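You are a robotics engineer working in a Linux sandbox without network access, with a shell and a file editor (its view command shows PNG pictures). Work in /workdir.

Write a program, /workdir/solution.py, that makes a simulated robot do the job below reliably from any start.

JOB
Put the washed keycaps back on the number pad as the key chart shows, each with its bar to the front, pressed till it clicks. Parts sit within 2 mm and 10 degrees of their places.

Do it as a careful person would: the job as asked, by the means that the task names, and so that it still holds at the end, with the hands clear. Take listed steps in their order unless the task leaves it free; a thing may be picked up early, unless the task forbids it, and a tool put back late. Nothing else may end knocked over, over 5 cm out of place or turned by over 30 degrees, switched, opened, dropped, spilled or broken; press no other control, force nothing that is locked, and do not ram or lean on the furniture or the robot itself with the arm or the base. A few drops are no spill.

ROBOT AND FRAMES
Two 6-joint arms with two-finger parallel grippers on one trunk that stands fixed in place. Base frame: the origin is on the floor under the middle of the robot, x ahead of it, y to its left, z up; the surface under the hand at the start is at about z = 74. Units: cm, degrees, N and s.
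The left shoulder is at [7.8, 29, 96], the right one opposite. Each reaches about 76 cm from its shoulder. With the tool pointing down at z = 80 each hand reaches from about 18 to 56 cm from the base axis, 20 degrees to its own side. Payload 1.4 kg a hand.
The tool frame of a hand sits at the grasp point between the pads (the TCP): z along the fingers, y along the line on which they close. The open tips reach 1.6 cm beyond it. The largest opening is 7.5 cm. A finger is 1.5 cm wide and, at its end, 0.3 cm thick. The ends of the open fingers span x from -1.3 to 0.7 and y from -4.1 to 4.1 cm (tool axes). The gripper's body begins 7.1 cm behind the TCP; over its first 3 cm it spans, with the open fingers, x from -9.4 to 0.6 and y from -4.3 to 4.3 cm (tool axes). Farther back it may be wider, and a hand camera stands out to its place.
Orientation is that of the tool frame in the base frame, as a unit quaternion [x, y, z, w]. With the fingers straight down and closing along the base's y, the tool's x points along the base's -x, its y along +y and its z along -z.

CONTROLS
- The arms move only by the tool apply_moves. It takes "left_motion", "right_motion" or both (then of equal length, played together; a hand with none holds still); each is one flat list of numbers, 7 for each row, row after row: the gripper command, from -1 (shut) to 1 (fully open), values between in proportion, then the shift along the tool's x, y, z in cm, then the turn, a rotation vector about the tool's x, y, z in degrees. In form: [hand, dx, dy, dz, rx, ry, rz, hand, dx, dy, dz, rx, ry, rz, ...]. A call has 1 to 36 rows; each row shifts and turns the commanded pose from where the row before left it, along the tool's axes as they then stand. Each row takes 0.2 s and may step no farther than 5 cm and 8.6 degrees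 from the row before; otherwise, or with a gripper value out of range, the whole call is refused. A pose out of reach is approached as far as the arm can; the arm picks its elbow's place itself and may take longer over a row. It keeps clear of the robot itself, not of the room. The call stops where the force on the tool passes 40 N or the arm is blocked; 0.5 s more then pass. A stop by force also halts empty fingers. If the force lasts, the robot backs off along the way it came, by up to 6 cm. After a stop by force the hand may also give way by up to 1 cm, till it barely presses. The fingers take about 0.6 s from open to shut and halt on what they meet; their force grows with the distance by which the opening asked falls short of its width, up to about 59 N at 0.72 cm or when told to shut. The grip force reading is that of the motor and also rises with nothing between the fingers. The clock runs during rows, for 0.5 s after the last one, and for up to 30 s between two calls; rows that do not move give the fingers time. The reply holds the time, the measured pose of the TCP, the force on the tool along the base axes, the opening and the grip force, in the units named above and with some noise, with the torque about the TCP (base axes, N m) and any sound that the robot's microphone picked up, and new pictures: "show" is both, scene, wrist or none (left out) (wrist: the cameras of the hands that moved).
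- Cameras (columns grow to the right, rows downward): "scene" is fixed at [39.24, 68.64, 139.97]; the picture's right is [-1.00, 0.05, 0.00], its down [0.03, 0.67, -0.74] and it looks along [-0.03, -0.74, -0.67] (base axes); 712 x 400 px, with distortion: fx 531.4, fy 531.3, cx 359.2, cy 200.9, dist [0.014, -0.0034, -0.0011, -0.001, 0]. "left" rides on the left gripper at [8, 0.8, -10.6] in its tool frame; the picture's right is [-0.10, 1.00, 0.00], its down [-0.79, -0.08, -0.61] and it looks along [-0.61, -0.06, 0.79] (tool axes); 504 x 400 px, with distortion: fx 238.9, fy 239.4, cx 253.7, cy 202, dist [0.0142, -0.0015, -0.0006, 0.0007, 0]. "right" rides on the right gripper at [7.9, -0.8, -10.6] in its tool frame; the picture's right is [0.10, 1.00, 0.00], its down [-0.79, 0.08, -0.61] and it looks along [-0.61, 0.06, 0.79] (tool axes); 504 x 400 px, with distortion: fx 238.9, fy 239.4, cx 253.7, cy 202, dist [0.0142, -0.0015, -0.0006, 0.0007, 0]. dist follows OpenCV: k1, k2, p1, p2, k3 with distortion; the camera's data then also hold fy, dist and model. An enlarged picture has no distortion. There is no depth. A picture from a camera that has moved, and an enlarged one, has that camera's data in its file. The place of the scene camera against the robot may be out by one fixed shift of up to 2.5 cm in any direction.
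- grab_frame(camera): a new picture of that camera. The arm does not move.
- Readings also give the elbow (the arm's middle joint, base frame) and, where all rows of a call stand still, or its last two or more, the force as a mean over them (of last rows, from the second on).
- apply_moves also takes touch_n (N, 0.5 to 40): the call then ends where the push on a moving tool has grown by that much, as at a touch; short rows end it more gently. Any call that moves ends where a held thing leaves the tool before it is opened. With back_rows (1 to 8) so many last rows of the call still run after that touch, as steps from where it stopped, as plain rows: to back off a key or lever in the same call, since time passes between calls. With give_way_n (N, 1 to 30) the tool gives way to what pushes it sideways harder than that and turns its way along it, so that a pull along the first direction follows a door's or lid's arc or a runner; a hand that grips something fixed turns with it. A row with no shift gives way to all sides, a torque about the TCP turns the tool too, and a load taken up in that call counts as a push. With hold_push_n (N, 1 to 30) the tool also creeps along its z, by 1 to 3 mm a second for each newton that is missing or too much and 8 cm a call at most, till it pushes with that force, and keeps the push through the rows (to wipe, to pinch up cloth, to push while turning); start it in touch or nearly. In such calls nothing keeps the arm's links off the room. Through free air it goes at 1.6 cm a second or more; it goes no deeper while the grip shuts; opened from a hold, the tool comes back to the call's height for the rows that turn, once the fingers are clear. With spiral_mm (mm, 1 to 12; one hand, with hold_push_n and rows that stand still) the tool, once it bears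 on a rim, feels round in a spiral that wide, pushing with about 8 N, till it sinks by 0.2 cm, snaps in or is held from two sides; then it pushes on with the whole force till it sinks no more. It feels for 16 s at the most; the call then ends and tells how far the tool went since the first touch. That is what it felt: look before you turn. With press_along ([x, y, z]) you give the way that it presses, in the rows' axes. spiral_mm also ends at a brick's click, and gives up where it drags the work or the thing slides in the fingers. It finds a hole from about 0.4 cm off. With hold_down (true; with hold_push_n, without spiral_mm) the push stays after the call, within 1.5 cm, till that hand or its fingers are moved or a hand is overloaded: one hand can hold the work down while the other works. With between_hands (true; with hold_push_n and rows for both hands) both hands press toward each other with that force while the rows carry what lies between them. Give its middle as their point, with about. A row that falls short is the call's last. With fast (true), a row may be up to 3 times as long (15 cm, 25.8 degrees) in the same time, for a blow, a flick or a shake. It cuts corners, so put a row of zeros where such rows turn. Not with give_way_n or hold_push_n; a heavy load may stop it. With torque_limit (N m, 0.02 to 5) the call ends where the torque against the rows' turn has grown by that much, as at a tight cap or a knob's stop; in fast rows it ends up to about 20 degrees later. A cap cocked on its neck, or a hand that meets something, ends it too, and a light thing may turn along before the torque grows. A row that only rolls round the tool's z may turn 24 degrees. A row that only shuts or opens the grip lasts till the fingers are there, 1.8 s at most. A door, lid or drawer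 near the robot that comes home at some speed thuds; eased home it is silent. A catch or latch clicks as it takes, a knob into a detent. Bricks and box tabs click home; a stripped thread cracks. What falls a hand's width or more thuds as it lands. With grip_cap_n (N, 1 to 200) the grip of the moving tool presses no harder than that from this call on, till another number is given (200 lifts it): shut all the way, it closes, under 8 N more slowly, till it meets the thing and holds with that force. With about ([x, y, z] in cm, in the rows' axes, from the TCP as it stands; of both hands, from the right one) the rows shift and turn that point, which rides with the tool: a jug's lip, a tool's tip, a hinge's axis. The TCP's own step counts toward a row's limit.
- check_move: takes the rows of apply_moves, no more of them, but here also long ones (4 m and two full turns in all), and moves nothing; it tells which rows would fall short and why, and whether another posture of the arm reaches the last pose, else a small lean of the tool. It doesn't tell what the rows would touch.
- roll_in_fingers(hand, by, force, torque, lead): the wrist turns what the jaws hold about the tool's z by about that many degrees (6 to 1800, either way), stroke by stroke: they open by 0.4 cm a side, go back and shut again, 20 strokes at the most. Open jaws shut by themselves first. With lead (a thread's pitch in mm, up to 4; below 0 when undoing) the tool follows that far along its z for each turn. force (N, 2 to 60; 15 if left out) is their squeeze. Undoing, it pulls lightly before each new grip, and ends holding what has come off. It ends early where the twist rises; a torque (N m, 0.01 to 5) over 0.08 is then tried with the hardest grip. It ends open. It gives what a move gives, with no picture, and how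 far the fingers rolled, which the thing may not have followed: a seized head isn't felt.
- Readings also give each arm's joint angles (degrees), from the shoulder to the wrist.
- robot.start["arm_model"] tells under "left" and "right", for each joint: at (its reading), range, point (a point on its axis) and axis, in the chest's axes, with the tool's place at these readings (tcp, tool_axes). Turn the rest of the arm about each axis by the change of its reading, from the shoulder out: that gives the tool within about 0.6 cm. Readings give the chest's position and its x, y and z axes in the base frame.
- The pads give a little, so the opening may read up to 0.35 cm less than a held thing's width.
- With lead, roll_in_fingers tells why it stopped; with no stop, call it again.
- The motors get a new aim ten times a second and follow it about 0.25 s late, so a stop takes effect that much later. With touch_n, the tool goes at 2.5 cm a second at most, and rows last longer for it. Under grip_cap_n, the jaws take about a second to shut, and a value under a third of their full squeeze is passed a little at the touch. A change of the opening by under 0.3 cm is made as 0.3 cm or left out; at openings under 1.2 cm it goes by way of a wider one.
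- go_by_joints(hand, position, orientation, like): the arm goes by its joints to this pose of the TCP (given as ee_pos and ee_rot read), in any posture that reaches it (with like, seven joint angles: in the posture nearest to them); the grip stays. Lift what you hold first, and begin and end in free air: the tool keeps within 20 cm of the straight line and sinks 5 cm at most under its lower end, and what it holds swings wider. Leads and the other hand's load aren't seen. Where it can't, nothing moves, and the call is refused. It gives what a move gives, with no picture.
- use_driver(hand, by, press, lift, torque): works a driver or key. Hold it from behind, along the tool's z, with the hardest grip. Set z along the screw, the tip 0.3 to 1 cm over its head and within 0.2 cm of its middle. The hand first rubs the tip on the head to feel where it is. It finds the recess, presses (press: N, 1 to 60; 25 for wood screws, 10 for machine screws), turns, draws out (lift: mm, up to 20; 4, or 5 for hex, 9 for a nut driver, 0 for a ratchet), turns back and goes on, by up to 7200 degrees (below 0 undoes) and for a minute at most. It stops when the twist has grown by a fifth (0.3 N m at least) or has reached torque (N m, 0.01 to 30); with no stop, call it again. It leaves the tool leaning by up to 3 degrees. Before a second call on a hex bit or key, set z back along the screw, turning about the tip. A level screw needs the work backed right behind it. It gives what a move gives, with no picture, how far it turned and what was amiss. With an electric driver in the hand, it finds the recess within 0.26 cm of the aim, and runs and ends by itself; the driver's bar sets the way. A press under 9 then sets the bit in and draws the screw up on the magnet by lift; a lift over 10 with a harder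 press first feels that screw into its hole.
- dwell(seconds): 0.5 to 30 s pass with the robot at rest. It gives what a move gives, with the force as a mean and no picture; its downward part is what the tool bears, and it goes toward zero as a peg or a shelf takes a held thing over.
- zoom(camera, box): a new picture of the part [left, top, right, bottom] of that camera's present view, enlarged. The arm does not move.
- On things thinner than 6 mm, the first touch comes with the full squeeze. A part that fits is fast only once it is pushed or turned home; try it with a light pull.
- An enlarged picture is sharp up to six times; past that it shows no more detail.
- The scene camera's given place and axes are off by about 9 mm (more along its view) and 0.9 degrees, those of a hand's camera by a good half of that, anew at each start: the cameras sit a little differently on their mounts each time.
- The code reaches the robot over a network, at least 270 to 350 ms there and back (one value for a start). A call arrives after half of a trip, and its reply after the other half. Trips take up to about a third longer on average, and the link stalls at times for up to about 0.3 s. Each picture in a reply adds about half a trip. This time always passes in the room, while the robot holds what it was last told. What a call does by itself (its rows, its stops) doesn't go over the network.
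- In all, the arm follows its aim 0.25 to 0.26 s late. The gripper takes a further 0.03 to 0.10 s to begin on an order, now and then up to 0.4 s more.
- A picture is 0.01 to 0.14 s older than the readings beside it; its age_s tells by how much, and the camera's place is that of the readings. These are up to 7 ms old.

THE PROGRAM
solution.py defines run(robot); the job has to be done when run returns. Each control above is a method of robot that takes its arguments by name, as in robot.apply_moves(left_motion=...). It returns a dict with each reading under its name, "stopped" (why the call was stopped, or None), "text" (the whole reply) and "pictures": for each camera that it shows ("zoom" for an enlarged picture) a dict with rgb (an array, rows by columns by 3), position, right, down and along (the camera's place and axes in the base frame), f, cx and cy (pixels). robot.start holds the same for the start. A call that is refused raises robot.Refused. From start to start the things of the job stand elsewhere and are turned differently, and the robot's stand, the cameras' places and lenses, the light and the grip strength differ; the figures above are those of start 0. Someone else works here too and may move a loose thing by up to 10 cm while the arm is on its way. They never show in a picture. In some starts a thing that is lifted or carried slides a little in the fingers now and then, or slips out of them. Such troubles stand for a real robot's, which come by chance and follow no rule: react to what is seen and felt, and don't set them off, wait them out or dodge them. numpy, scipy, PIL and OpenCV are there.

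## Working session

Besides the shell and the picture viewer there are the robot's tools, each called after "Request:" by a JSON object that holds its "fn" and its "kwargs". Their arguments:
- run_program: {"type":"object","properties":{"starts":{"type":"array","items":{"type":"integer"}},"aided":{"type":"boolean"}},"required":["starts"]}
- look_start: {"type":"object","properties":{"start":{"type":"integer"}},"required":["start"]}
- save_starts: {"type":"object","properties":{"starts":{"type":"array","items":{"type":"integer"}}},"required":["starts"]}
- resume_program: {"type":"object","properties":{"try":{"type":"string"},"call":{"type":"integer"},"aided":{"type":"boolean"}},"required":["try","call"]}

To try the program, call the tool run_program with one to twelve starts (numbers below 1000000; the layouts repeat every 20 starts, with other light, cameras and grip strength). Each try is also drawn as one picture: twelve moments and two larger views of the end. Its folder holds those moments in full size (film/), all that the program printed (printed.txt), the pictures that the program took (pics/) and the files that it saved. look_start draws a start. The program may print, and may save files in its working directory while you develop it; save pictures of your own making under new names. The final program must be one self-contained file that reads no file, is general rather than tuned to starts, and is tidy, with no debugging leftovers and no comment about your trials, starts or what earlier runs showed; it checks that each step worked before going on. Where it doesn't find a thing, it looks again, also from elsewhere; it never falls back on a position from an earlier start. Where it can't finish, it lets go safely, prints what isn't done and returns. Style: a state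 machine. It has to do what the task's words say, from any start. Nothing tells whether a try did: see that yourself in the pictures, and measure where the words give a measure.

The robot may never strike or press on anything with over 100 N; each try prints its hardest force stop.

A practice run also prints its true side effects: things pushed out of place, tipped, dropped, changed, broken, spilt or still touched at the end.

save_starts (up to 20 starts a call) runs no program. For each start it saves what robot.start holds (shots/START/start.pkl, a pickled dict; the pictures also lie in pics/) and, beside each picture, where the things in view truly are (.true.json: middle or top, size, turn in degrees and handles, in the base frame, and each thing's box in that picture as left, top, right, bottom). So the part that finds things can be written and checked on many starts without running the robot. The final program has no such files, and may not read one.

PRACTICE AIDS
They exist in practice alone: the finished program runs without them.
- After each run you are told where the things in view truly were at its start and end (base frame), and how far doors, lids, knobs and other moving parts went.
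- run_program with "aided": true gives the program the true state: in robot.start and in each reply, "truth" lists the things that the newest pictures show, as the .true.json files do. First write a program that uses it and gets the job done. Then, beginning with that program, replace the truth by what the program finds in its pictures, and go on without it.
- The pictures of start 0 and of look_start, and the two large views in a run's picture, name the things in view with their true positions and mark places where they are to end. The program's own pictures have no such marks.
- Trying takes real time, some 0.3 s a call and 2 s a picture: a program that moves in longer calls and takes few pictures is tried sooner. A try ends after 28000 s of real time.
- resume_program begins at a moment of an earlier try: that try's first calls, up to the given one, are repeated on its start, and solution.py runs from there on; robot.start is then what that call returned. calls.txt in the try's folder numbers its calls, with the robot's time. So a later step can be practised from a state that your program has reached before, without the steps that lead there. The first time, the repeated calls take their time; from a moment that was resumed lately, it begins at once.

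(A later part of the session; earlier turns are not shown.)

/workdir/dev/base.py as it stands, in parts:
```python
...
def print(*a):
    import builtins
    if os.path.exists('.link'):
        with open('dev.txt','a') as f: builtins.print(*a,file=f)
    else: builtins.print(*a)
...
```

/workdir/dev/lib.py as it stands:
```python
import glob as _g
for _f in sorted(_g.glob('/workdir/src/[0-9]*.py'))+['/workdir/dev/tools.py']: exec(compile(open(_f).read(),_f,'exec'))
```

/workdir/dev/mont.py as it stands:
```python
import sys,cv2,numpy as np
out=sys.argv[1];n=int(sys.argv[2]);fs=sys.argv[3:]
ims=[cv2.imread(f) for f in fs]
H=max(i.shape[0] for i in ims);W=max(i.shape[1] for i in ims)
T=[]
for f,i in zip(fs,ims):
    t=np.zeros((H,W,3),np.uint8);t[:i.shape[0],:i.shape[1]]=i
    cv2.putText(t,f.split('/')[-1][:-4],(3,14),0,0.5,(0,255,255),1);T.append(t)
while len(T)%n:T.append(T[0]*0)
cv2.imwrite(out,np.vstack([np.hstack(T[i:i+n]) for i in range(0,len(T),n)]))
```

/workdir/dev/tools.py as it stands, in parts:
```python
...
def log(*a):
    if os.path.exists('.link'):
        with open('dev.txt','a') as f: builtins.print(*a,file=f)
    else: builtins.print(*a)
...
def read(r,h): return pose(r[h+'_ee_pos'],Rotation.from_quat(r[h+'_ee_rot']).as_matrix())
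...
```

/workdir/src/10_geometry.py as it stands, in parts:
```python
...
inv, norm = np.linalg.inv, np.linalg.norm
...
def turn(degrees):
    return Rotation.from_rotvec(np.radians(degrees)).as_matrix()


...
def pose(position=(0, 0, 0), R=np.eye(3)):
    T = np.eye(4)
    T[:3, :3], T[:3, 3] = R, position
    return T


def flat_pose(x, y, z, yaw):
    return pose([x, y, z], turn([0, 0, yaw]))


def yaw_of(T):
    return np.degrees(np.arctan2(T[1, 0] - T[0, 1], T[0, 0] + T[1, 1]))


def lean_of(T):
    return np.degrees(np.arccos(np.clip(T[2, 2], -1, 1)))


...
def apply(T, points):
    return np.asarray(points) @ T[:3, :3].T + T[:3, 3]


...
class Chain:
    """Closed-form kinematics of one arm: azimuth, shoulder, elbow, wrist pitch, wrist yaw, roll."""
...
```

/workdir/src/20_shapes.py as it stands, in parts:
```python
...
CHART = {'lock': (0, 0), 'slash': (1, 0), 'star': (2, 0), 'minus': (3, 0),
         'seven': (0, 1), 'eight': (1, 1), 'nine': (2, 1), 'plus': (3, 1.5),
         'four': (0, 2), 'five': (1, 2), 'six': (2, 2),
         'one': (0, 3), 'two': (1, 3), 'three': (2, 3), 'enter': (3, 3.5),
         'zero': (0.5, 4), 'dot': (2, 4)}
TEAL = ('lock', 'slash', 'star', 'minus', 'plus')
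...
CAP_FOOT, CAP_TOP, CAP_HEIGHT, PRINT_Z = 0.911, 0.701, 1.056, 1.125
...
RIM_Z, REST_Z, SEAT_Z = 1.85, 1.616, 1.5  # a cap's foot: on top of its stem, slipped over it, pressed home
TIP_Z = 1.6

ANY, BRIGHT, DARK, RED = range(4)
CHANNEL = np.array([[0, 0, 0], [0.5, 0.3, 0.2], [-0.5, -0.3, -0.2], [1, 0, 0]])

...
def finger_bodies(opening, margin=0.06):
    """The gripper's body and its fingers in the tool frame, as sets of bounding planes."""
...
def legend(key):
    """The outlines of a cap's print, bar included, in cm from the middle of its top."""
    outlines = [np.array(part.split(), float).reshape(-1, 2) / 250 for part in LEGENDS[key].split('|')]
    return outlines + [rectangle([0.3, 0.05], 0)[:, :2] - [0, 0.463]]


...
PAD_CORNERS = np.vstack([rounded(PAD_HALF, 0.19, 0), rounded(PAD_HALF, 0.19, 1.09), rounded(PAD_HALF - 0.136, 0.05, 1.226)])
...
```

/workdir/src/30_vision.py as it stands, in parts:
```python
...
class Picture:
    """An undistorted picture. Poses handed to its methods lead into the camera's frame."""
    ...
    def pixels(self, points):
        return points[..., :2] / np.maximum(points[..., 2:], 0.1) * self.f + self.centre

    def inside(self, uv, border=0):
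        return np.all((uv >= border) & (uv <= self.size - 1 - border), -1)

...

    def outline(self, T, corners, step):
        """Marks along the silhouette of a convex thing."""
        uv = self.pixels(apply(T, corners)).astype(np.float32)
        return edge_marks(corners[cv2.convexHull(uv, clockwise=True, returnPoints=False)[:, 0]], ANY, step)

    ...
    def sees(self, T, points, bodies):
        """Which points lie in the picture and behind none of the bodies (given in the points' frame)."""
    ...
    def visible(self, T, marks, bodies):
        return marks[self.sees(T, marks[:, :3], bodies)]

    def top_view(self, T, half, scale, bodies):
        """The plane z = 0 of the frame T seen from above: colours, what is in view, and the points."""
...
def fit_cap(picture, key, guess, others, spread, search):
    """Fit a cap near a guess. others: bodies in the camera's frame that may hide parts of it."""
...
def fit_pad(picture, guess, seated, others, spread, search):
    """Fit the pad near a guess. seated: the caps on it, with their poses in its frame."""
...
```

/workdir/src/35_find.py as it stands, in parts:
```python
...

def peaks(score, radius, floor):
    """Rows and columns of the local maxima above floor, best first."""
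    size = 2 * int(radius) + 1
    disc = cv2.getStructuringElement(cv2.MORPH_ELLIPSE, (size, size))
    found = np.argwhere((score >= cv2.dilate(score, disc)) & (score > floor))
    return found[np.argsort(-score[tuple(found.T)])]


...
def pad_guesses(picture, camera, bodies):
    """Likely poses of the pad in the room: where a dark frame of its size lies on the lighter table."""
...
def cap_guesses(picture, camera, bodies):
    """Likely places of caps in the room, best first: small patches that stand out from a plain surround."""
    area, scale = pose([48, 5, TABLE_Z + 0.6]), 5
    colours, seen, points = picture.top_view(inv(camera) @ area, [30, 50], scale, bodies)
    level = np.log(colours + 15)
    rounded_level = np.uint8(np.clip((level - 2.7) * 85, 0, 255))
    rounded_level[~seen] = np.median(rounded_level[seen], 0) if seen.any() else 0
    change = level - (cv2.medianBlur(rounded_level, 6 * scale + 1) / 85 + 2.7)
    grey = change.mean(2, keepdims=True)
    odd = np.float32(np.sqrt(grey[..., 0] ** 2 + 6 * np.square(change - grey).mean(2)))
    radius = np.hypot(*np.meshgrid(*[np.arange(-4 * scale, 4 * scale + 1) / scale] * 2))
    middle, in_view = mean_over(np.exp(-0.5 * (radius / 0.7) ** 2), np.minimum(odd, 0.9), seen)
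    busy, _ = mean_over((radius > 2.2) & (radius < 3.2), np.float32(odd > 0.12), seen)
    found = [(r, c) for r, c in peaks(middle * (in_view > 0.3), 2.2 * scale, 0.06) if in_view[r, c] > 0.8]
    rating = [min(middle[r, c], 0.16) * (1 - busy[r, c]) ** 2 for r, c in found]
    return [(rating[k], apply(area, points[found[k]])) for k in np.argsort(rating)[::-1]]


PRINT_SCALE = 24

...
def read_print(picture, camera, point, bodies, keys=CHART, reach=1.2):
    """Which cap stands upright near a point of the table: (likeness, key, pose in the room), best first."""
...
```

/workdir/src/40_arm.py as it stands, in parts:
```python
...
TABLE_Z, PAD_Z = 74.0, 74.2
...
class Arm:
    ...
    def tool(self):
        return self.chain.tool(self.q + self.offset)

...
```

View /workdir/v/m.png

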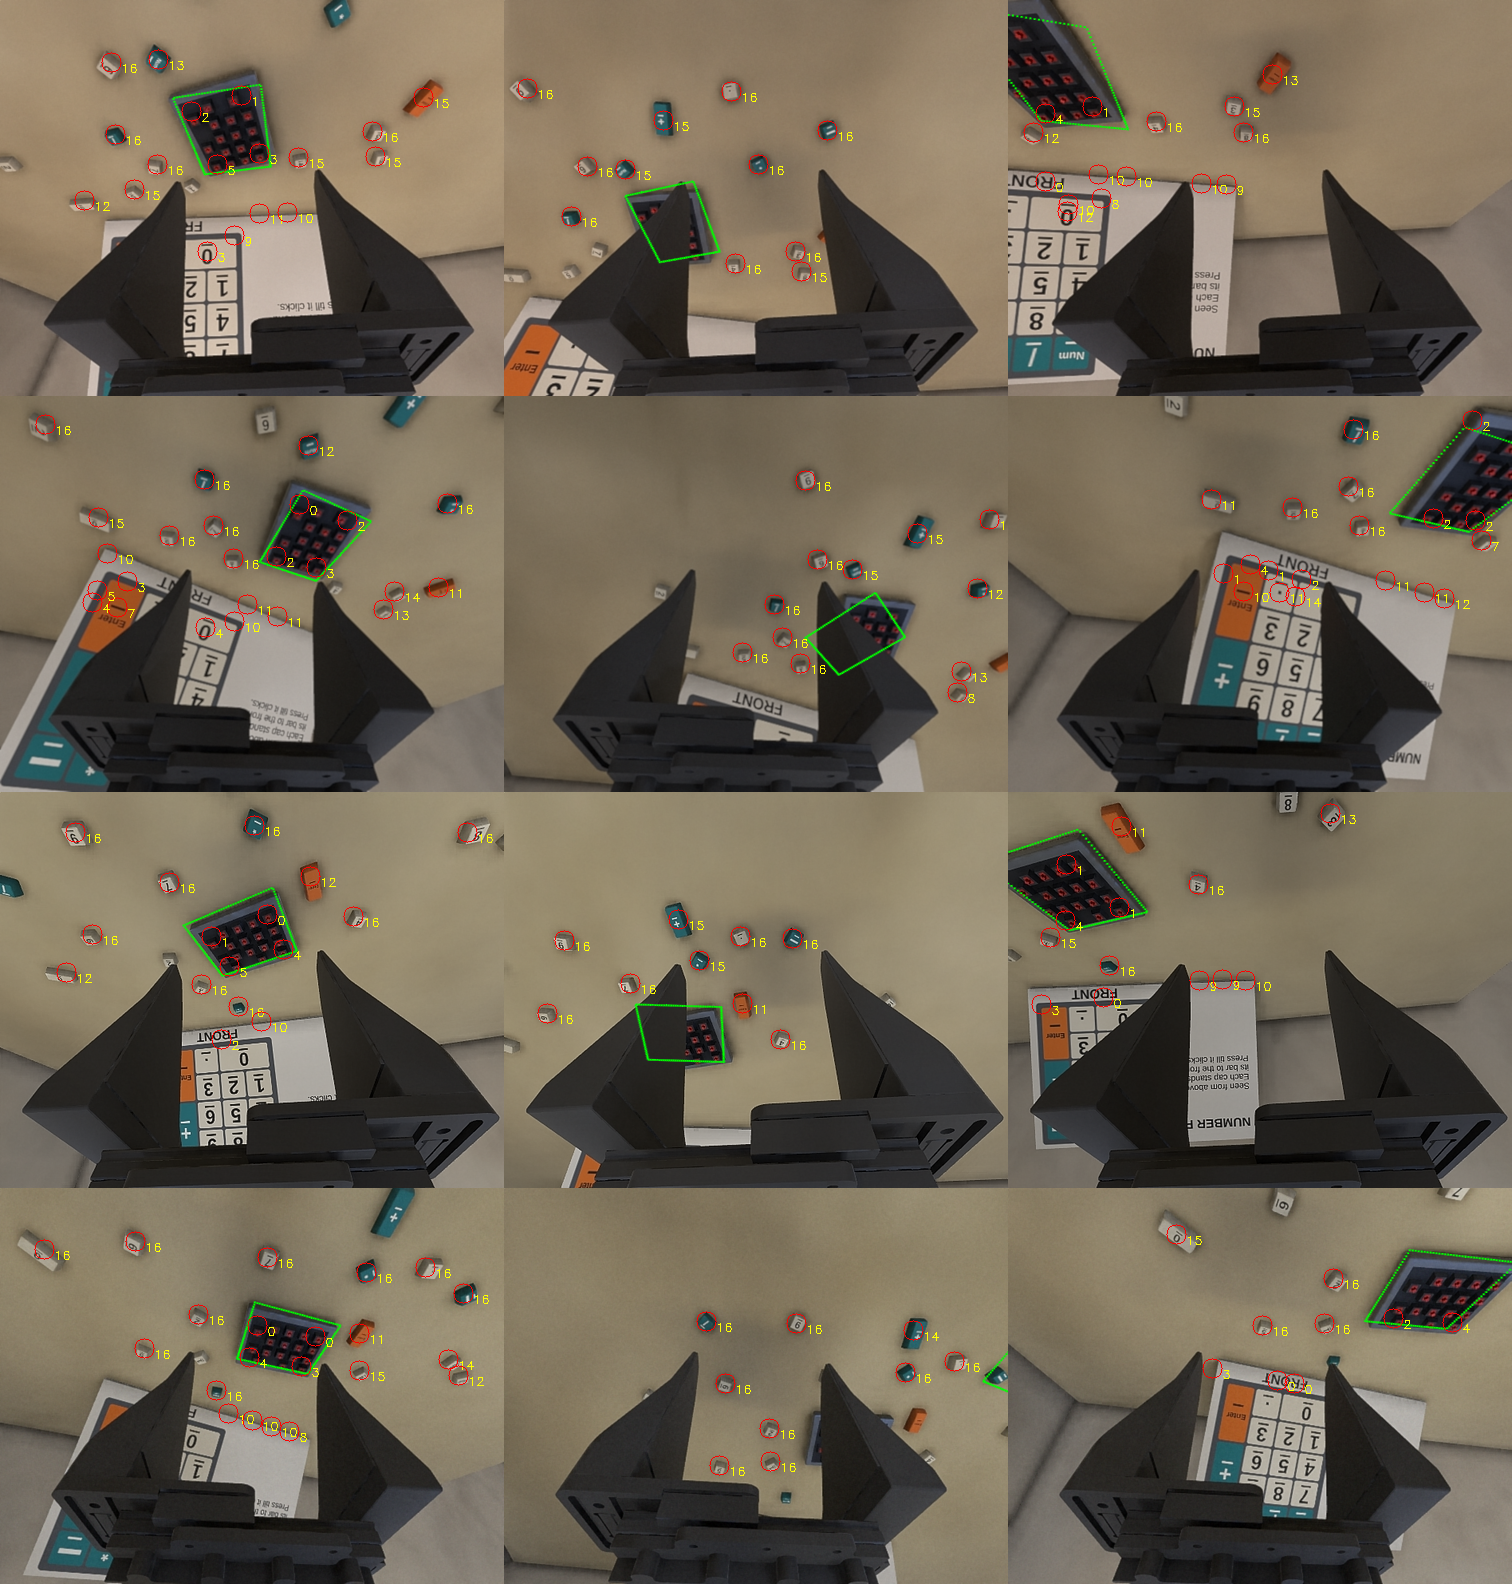

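```bash
cd /workdir; python3 - <<'E'
s=open('src/35_find.py').read()
old=s[s.index("    found = [(r, c) for r, c in peaks(middle"):s.index("PRINT_SCALE = 24")]
new='''    steps = np.round([turn([0, 0, yaw])[:2, 0] * 2.8 * scale for yaw in range(0, 180, 15)]).astype(int)
    ridge = np.max([np.minimum(np.roll(middle, step, (0, 1)), np.roll(middle, -step, (0, 1))) for step in steps], 0)
    rating = np.minimum(middle - 1.3 * ridge, 0.15) * (1 - busy) * (in_view > 0.8)
    found = [tuple(at) for at in peaks(middle * (in_view > 0.3), 2.2 * scale, 0.06) if rating[tuple(at)] > 0.03]
    return [(rating[at], apply(area, points[at])) for at in sorted(found, key=lambda at: -rating[at])]


def catch_pad(picture, guess, seated, others):
    """Fit the pad from a rough guess that may also be turned by quarter turns."""
    def marks_at(T):
        return picture.visible(T, picture.outline(T, PAD_CORNERS, 0.25, DARK), others @ T)

    best = guess, 0.0, None
    for yaw in (0, 90, 20, -20):
        T = start = guess @ flat_pose(0, 0, 0, yaw)
        for reach in (2.0, 0.8, 0.3):
            T = picture.fit(T, marks_at, start, [2, 2, 2, 3, 3, 20], reach)[0]
        for half_turn in (0, 180):
            fit = fit_pad(picture, T @ flat_pose(0, 0, 0, half_turn), seated, others, [1, 1, 1, 4, 4, 4], 0.6)
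            best = max(best, fit, key=lambda fit: fit[1])
        if best[1] > PAD_SHARE:
            break
    return best


'''
s=s.replace(old,new).replace("def peaks(","PAD_SHARE, CAP_SHARE = 0.8, 0.75  # the share of a thing's edges that a sound fit meets\n\n\ndef peaks(");open('src/35_find.py','w').write(s)
s=open('src/30_vision.py').read()
s=s.replace("def outline(self, T, corners, step):","def outline(self, T, corners, step, kind=ANY):").replace("returnPoints=False)[:, 0]], ANY, step)","returnPoints=False)[:, 0]], kind, step)")
open('src/30_vision.py','w').write(s)
E
cat > dev/t_find2.py <<'E'
exec(open('/workdir/dev/lib.py').read())
import json
def truths(s):
    th={}
    for f in glob.glob(f'/workdir/shots/{s%20}/pics/*.true.json'):
        for t in json.load(open(f))['things']: th[t['name'].split()[0]]=t
    return th
ims=[]
for r,s in (('016_start100',0),('016_start109',9)):
    st,H,_=pickle.load(open(f'/workdir/runs/{r}/log.pkl','rb'));th=truths(s)
    for h in H[4:]:
        if h[0]!='look' or h[5]<5:continue
        _,hand,shot,q,off,op,mount=h;ch=Chain(st,hand);p=Picture(shot);cam=ch.tool(q)@mount;B=finger_bodies(op,.25)@mount
        if p.f<300:
            G=pad_guesses(p,cam,B);C=cap_guesses(p,cam,B);print(hand,np.array([c[0] for c in C]))
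            t=time.time();T,sh,cov=catch_pad(p,inv(cam)@G[0],{},B);W=cam@T;print('  wide pad',W[:3,3],round(yaw_of(W)),round(lean_of(W),1),round(sh,2),round(time.time()-t,1))
            fix=cam
            if sh>.7:fix=flat_pose(*th['number']['centre'][:2],74.2,th['number']['yaw'])@inv(T)
            C=cap_guesses(p,fix,B)
        elif p.f<500:
            if p.sees(inv(cam),G[0][None,:3,3],NONE:=np.zeros((0,6,4))).all():
                t=time.time();T,sh,cov=catch_pad(p,inv(cam)@G[0],{},B);W=cam@T;print('  tile pad',W[:3,3],round(yaw_of(W)),round(lean_of(W),1),round(sh,2),round(time.time()-t,1))
            for sc,c in C:
                if not p.inside(p.pixels(apply(inv(fix),c)),25):continue
                t=time.time();R=read_print(p,fix,c,B);k=min(th,key=lambda k:norm(np.array(th[k]['centre'][:2])-c[:2]));d=norm(np.array(th[k]['centre'][:2])-c[:2])
                T,sh,cov=fit_cap(p,R[0][1],inv(fix)@R[0][2],B,[1,1,1,3,3,8],0)
                print('      ',k if d<2.5 else '-',th[k]['yaw'],[(b,round(float(a),2),round(yaw_of(T))) for a,b,T in R[:2]],round(sh,2),round(time.time()-t,1))
E
python3 dev/t_find2.py 2>&1 | head -120
```

```text
left [0.15 0.15 0.15 0.15 0.15 0.15 0.15 0.14 0.14 0.13 0.11 0.08 0.07 0.06 0.05]
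  wide pad [51.07  2.94 71.88] -88 10.2 0.46 0.5
  tile pad [49.74  4.73 75.03] -1 2.5 0.56 0.5
       slash -91.0 [('slash', 0.95, -96), ('minus', 0.76, 162)] 1.0 2.0
       seven -27.0 [('seven', 0.95, -30), ('two', 0.72, -24)] 1.0 1.9
       six -64.0 [('six', 0.95, -66), ('eight', 0.88, -66)] 1.0 1.9
       lock -57.0 [('lock', 0.93, -60), ('minus', 0.83, -60)] 0.98 1.9
       - -73.0 [('one', 0.68, -96), ('seven', 0.63, 96)] 0.44 1.9
       - -90.0 [('one', 0.66, -102), ('dot', 0.65, 168)] 0.35 1.9
       three -109.0 [('three', 0.93, -108), ('eight', 0.83, -108)] 0.99 1.8
       four -93.0 [('four', 0.95, -90), ('three', 0.7, -174)] 0.99 1.8
       eight -100.0 [('eight', 0.93, -102), ('six', 0.89, -102)] 1.0 1.9
       enter -128.0 [('enter', 0.94, -126), ('dot', 0.84, 54)] 0.81 1.8
left [0.15 0.15 0.15 0.15 0.15 0.15 0.15 0.15 0.14 0.14 0.14]
  wide pad [48.66  4.09 74.81] -91 2.2 0.98 0.1
       nine -62.0 [('nine', 0.93, -66), ('six', 0.88, 120)] 1.0 1.9
       - -98.0 [('dot', 0.95, -84), ('one', 0.64, 84)] 1.0 1.9
       six -64.0 [('six', 0.96, -60), ('eight', 0.88, -60)] 1.0 1.9
       lock -57.0 [('lock', 0.95, -54), ('minus', 0.85, -60)] 0.89 1.9
       plus -98.0 [('plus', 0.95, -96), ('slash', 0.7, -96)] 1.0 1.9
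       minus -72.0 [('minus', 0.99, -72), ('lock', 0.88, -72)] 1.0 1.9
left [0.15 0.15 0.14 0.13 0.13 0.13 0.11 0.1  0.09 0.07 0.03]
  wide pad [49.35  4.39 74.24] -97 5.7 0.49 0.4
  tile pad [51.    3.26 73.47] 1 6.2 0.41 0.5
       four -93.0 [('four', 0.92, -90), ('three', 0.67, 174)] 0.97 1.9
       eight -100.0 [('eight', 0.89, -102), ('zero', 0.84, -102)] 1.0 1.9
       three -109.0 [('three', 0.92, -108), ('eight', 0.83, -108)] 1.0 1.9
       one -73.0 [('one', 0.94, -78), ('two', 0.78, -66)] 0.98 1.9
       - -93.0 [('one', 0.65, -24), ('eight', 0.65, 168)] 0.56 1.9
       - -73.0 [('dot', 0.59, -150), ('star', 0.59, 0)] 0.54 1.9
       - -90.0 [('minus', 0.65, 180), ('lock', 0.63, 180)] 0.63 2.0
       enter -128.0 [('enter', 0.9, -132), ('dot', 0.83, 54)] 0.94 2.0
right [0.15 0.15 0.15 0.15 0.15 0.15 0.15 0.14 0.14 0.13 0.12 0.12 0.07 0.07 0.06 0.05 0.05]
  wide pad [52.69  8.93 70.23] -94 13.4 0.35 0.5
       slash -91.0 [('slash', 0.97, -90), ('minus', 0.73, 168)] 1.0 1.9
       - -11.0 [('two', 0.91, -12), ('one', 0.74, -18)] 1.0 1.9
       five -80.0 [('five', 0.94, -78), ('six', 0.84, -78)] 1.0 1.9
       seven -27.0 [('seven', 0.94, -30), ('two', 0.73, -24)] 1.0 1.9
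       one -73.0 [('one', 0.91, -72), ('seven', 0.73, -60)] 1.0 1.8
       - -80.0 [('zero', 0.93, -102), ('nine', 0.85, -102)] 1.0 1.8
       - -80.0 [('dot', 0.66, -30), ('one', 0.57, 48)] 0.62 1.8
  tile pad [51.26  7.98 71.95] -101 17.8 0.28 0.6
       star -68.0 [('star', 0.91, -66), ('slash', 0.72, -144)] 0.85 1.8
       lock -57.0 [('lock', 0.95, -54), ('minus', 0.85, -60)] 1.0 1.8
       - -93.0 [('minus', 0.64, -12), ('one', 0.64, -96)] 0.59 1.8
       - -90.0 [('eight', 0.63, -12), ('nine', 0.61, -12)] 0.25 1.8
       - -90.0 [('dot', 0.67, 12), ('minus', 0.61, -6)] 0.35 1.8
right [0.15 0.15 0.15 0.15 0.15 0.15 0.15 0.15 0.14 0.13 0.13 0.05]
  wide pad [50.58  5.6  75.64] 89 2.5 0.75 0.3
       - -73.0 [('dot', 0.94, 96), ('four', 0.67, 90)] 1.0 1.8
       - -93.0 [('six', 0.95, 114), ('eight', 0.88, 120)] 0.99 1.8
       - -100.0 [('nine', 0.95, 120), ('zero', 0.83, 120)] 1.0 1.8
       - -73.0 [('plus', 0.97, 84), ('slash', 0.71, 84)] 1.0 1.9
       - -93.0 [('lock', 0.93, 120), ('minus', 0.86, 120)] 0.95 1.9
right [0.15 0.15 0.15 0.15 0.13 0.13 0.1  0.08 0.06 0.06 0.03]
  wide pad [51.28  7.26 73.24] -92 4.4 0.4 0.5
       - -80.0 [('zero', 0.95, -102), ('nine', 0.85, -102)] 1.0 1.8
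  tile pad [52.06  7.94 73.53] 177 5.8 0.3 0.5
       slash -91.0 [('slash', 0.96, -90), ('minus', 0.76, 168)] 1.0 1.8
       five -80.0 [('five', 0.89, -78), ('six', 0.76, -78)] 1.0 1.7
       one -73.0 [('one', 0.88, -72), ('seven', 0.71, -54)] 1.0 1.7
       seven -27.0 [('seven', 0.88, -30), ('two', 0.69, 156)] 1.0 1.8
       - -93.0 [('four', 0.88, -90), ('zero', 0.69, -90)] 0.92 1.8
       - -90.0 [('eight', 0.69, 180), ('nine', 0.67, 180)] 0.31 1.8
       four -93.0 [('dot', 0.61, -30), ('star', 0.6, -168)] 0.46 1.8
left [0.15 0.15 0.15 0.15 0.15 0.15 0.15 0.15 0.13 0.13 0.09 0.07 0.04]
  wide pad [53.41  4.6  73.79] 7 7.1 0.72 0.5
  tile pad [52.82  4.65 74.12] 7 0.7 0.99 0.1
       seven -91.0 [('seven', 0.91, -90), ('one', 0.67, 96)] 1.0 1.8
       nine -106.0 [('nine', 0.81, -102), ('zero', 0.79, -102)] 1.0 1.8
       six -12.0 [('nine', 0.78, 174), ('zero', 0.78, -12)] 0.85 1.8
       - -12.0 [('dot', 0.73, -24), ('one', 0.72, 144)] 0.7 1.8
       - 5.0 [('star', 0.65, 18), ('plus', 0.63, 12)] 0.66 1.8
       - 5.0 [('dot', 0.64, -168), ('one', 0.62, -96)] 0.38 1.8
       four -117.0 [('four', 0.86, -120), ('one', 0.67, -36)] 0.99 1.8
       eight -96.0 [('eight', 0.87, -102), ('six', 0.82, -102)] 1.0 1.8
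       enter -88.0 [('enter', 0.87, -90), ('dot', 0.8, 90)] 0.94 1.8
       - 5.0 [('dot', 0.63, -12), ('eight', 0.59, 96)] 0.38 1.8
left [0.15 0.15 0.15 0.15 0.15 0.15 0.15 0.15 0.13]
  wide pad [52.85  5.02 73.72] 7 1.3 0.91 0.1
       nine -106.0 [('nine', 0.93, -102), ('six', 0.89, 78)] 1.0 1.9
       - -126.0 [('dot', 0.91, -78), ('four', 0.67, -78)] 1.0 1.9
       star -131.0 [('star', 0.95, -132), ('plus', 0.68, -132)] 0.98 1.9
       plus -84.0 [('plus', 0.96, -84), ('slash', 0.68, -84)] 1.0 1.8
       minus -126.0 [('minus', 0.96, -126), ('lock', 0.83, -126)] 1.0 1.8
left [0.15 0.15 0.15 0.14 0.12 0.12 0.12 0.08 0.07 0.04]
  wide pad [53.3   4.37 73.98] 7 1.0 0.89 0.1
  tile pad [53.35  4.36 73.96] 7 1.0 0.99 0.1
       four -117.0 [('four', 0.9, -120), ('six', 0.66, -42)] 1.0 1.8
       lock -87.0 [('lock', 0.89, -84), ('minus', 0.83, -90)] 0.73 1.8
       one -139.0 [('one', 0.92, -138), ('eight', 0.72, -48)] 0.95 1.8
       enter -88.0 [('enter', 0.88, -90), ('dot', 0.79, 90)] 0.98 1.8
       - 5.0 [('star', 0.59, -120), ('minus', 0.58, 108)] 0.66 1.7
       - 5.0 [('minus', 0.55, -90), ('star', 0.55, -120)] 0.63 1.8
       three -136.0 [('three', 0.91, -138), ('eight', 0.82, -138)] 1.0 1.8
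right [0.15 0.15 0.15 0.15 0.15 0.15 0.15 0.15 0.15 0.14 0.14 0.13 0.13 0.07 0.07]
  wide pad [52.93  4.68 74.69] 3 2.4 0.82 0.4
       six -12.0 [('six', 0.93, -12), ('nine', 0.86, 174)] 1.0 1.8
       two -106.0 [('two', 0.93, -108), ('three', 0.8, -108)] 1.0 1.8
       five -101.0 [('five', 0.93, -102), ('six', 0.86, -102)] 0.98 1.8
       - -12.0 [('zero', 0.91, -126), ('nine', 0.84, -120)] 1.0 1.8
  tile pad [55.31  5.61 72.01] 1 4.9 0.49 0.5
       minus -126.0 [('minus', 0.97, -126), ('lock', 0.86, -126)] 1.0 1.8
       - -131.0 [('dot', 0.94, -72), ('one', 0.65, -84)] 1.0 1.8
       seven -91.0 [('seven', 0.92, -90), ('two', 0.72, -84)] 1.0 1.8
       four -117.0 [('four', 0.95, -114), ('six', 0.68, -120)] 0.94 1.8
       star -131.0 [('star', 0.96, -132), ('plus', 0.72, -132)] 1.0 1.8
       eight -96.0 [('eight', 0.95, -96), ('six', 0.9, -96)] 1.0 1.8
       enter -88.0 [('enter', 0.92, -90), ('dot', 0.83, 90)] 0.71 1.8
       - 5.0 [('dot', 0.6, -60), ('enter', 0.58, 6)] 0.46 1.8
right [0.15 0.15 0.15 0.15 0.15 0.15 0.15 0.15 0.14]
  wide pad [39.9  27.33 75.3 ] 144 2.2 0.72 0.2
       - -126.0 [('slash', 0.97, -90), ('minus', 0.72, 174)] 1.0 1.7
       - -88.0 [('dot', 0.95, 144), ('four', 0.67, 138)] 1.0 1.8
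       - -126.0 [('nine', 0.92, 114), ('zero', 0.83, 114)] 1.0 1.8
       - -126.0 [('plus', 0.97, 138), ('star', 0.7, 138)] 1.0 1.8
right [0.15 0.15 0.15 0.14 0.07]
  wide pad [53.44  4.37 75.33] 3 2.0 0.85 0.1
       - -12.0 [('zero', 0.9, -120), ('nine', 0.83, -120)] 1.0 1.8
  tile pad [53.58  4.54 75.18] 3 2.3 0.97 0.1
```

```bash
cd /workdir; python3 - <<'E'
s=open('src/20_shapes.py').read()
s=s.replace("ANY, BRIGHT, DARK, RED = range(4)","ANY, BRIGHT, DARK, RED, BLUE = range(5)").replace("[-0.5, -0.3, -0.2], [1, 0, 0]])","[-0.5, -0.3, -0.2], [1, 0, 0], [-1, 0, 0.9]])")
open('src/20_shapes.py','w').write(s)
s=open('src/35_find.py').read()
s=s.replace("0.25, DARK)","0.25, BLUE)")
old=s[s.index("PRINT_SCALE = 24"):]
new='''PRINT_SCALE, PRINT_YAWS = 24, range(0, 360, 6)
PRINT_DISC = cv2.getStructuringElement(cv2.MORPH_ELLIPSE, (31, 31)) > 0


def standardised(rows):
    rows = rows - rows.mean(-1, keepdims=True)
    return rows / (norm(rows, axis=-1, keepdims=True) + 1e-3)


@lru_cache(None)
def print_templates(key):
    """The middle of a cap's top as top_view would show it, one row of pixels for each yaw."""
    size, rows = 4 * len(PRINT_DISC), []
    for yaw in PRINT_YAWS:
        outlines = [line @ turn([0, 0, -yaw])[:2, :2] * 4 * PRINT_SCALE + (size - 1) / 2 for line in legend(key)]
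        ink = cv2.fillPoly(np.zeros((size, size), np.uint8), [np.int32(line * 16) for line in outlines], 255, cv2.LINE_AA, 4)
        ink = cv2.resize(np.float32(ink), PRINT_DISC.shape, interpolation=cv2.INTER_AREA)
        rows.append(cv2.GaussianBlur(ink, (0, 0), 0.8)[PRINT_DISC])
    return standardised(np.array(rows)) * (1 if key in TEAL else -1)


def read_print(picture, camera, point, keys=CHART, reach=1.2):
    """Which cap stands upright near a point of the table: (likeness, key, pose in the room), best first."""
    plane = pose([*point[:2], TABLE_Z + PRINT_Z])
    colours, _, points = picture.top_view(inv(camera) @ plane, 0.625 + reach, PRINT_SCALE, NOTHING)
    grey = cv2.GaussianBlur(colours @ np.float32(CHANNEL[BRIGHT]), (0, 0), 0.5)
    patches = standardised(np.lib.stride_tricks.sliding_window_view(grey, PRINT_DISC.shape)[..., PRINT_DISC])
    results = []
    for key in keys:
        likeness = (patches.reshape(-1, patches.shape[2]) @ print_templates(key).T).reshape(*patches.shape[:2], -1)
        row, column, k = np.unravel_index(likeness.argmax(), likeness.shape)
        x, y, _ = apply(plane, points[row + len(PRINT_DISC) // 2, column + len(PRINT_DISC) // 2])
        results.append((likeness.max(), key, flat_pose(x, y, TABLE_Z, PRINT_YAWS[k])))
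    return sorted(results, key=lambda result: -result[0])
'''
s=s.replace(old,new);open('src/35_find.py','w').write(s)
s=open('src/20_shapes.py').read()
s=s.replace("TIP_Z = 1.6\n","TIP_Z = 1.6\nNOTHING = np.zeros((0, 6, 4))\n");open('src/20_shapes.py','w').write(s)
s=open('dev/t_find2.py').read().replace("read_print(p,fix,c,B)","read_print(p,fix,c)");open('dev/t_find2.py','w').write(s)
E
python3 dev/t_find2.py 2>&1 | grep -e pad -e four; python3 dev/mont.py v/m.png 5 shots/*/pics/000_scene.png; python3 -c "
import cv2;i=cv2.imread('/workdir/v/m.png');cv2.imwrite('/workdir/v/m.png',cv2.resize(i,None,fx=.45,fy=.45,interpolation=cv2.INTER_AREA))"
```

```text
  wide pad [48.92  3.65 74.77] -91 2.9 0.86 0.1
  tile pad [48.96  3.67 74.76] -91 2.9 0.98 0.1
       four -93.0 [('four', 0.95, -90), ('three', 0.7, -174)] 0.99 0.1
  wide pad [48.66  4.09 74.81] -91 2.3 0.98 0.1
  wide pad [47.85  6.7  76.42] -95 3.4 0.51 0.4
  tile pad [50.01  3.63 73.55] -95 5.9 0.4 0.5
       four -93.0 [('four', 0.92, -90), ('three', 0.67, 174)] 0.97 0.0
  wide pad [48.93  6.56 75.03] -90 3.3 0.77 0.5
  tile pad [48.94  6.61 75.04] -90 3.5 0.96 0.1
  wide pad [49.02  5.92 75.12] -90 3.1 0.81 0.2
       - -98.0 [('dot', 0.98, -84), ('four', 0.67, -90)] 1.0 0.0
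  wide pad [50.7   6.7  73.73] -97 10.6 0.42 0.4
  tile pad [49.08  4.64 77.05] -14 18.7 0.3 0.5
       - -93.0 [('four', 0.88, -90), ('zero', 0.69, -90)] 0.92 0.0
       four -93.0 [('dot', 0.61, -30), ('star', 0.6, -168)] 0.46 0.0
  wide pad [52.81  4.61 74.08] 7 0.6 0.93 0.1
  tile pad [52.82  4.65 74.12] 7 0.7 0.99 0.3
       four -117.0 [('four', 0.92, -120), ('one', 0.67, -120)] 1.0 0.0
  wide pad [52.88  5.02 73.66] 7 1.4 0.92 0.1
       - -126.0 [('dot', 0.92, -78), ('four', 0.65, -78)] 1.0 0.0
  wide pad [53.31  4.37 73.98] 7 1.0 0.89 0.1
  tile pad [53.35  4.36 73.96] 7 1.0 0.99 0.1
       four -117.0 [('four', 0.9, -120), ('six', 0.66, -42)] 1.0 0.0
  wide pad [52.79  4.74 74.5 ] 4 5.5 0.67 0.5
  tile pad [53.81  4.99 73.7 ] 2 2.6 0.57 0.5
       four -117.0 [('four', 0.94, -120), ('six', 0.69, -126)] 0.94 0.0
  wide pad [39.3  27.04 75.24] -26 4.2 0.68 0.2
  wide pad [53.99  4.73 74.65] 2 2.2 0.66 0.5
  tile pad [54.11  4.63 74.59] -5 6.9 0.39 0.5
```

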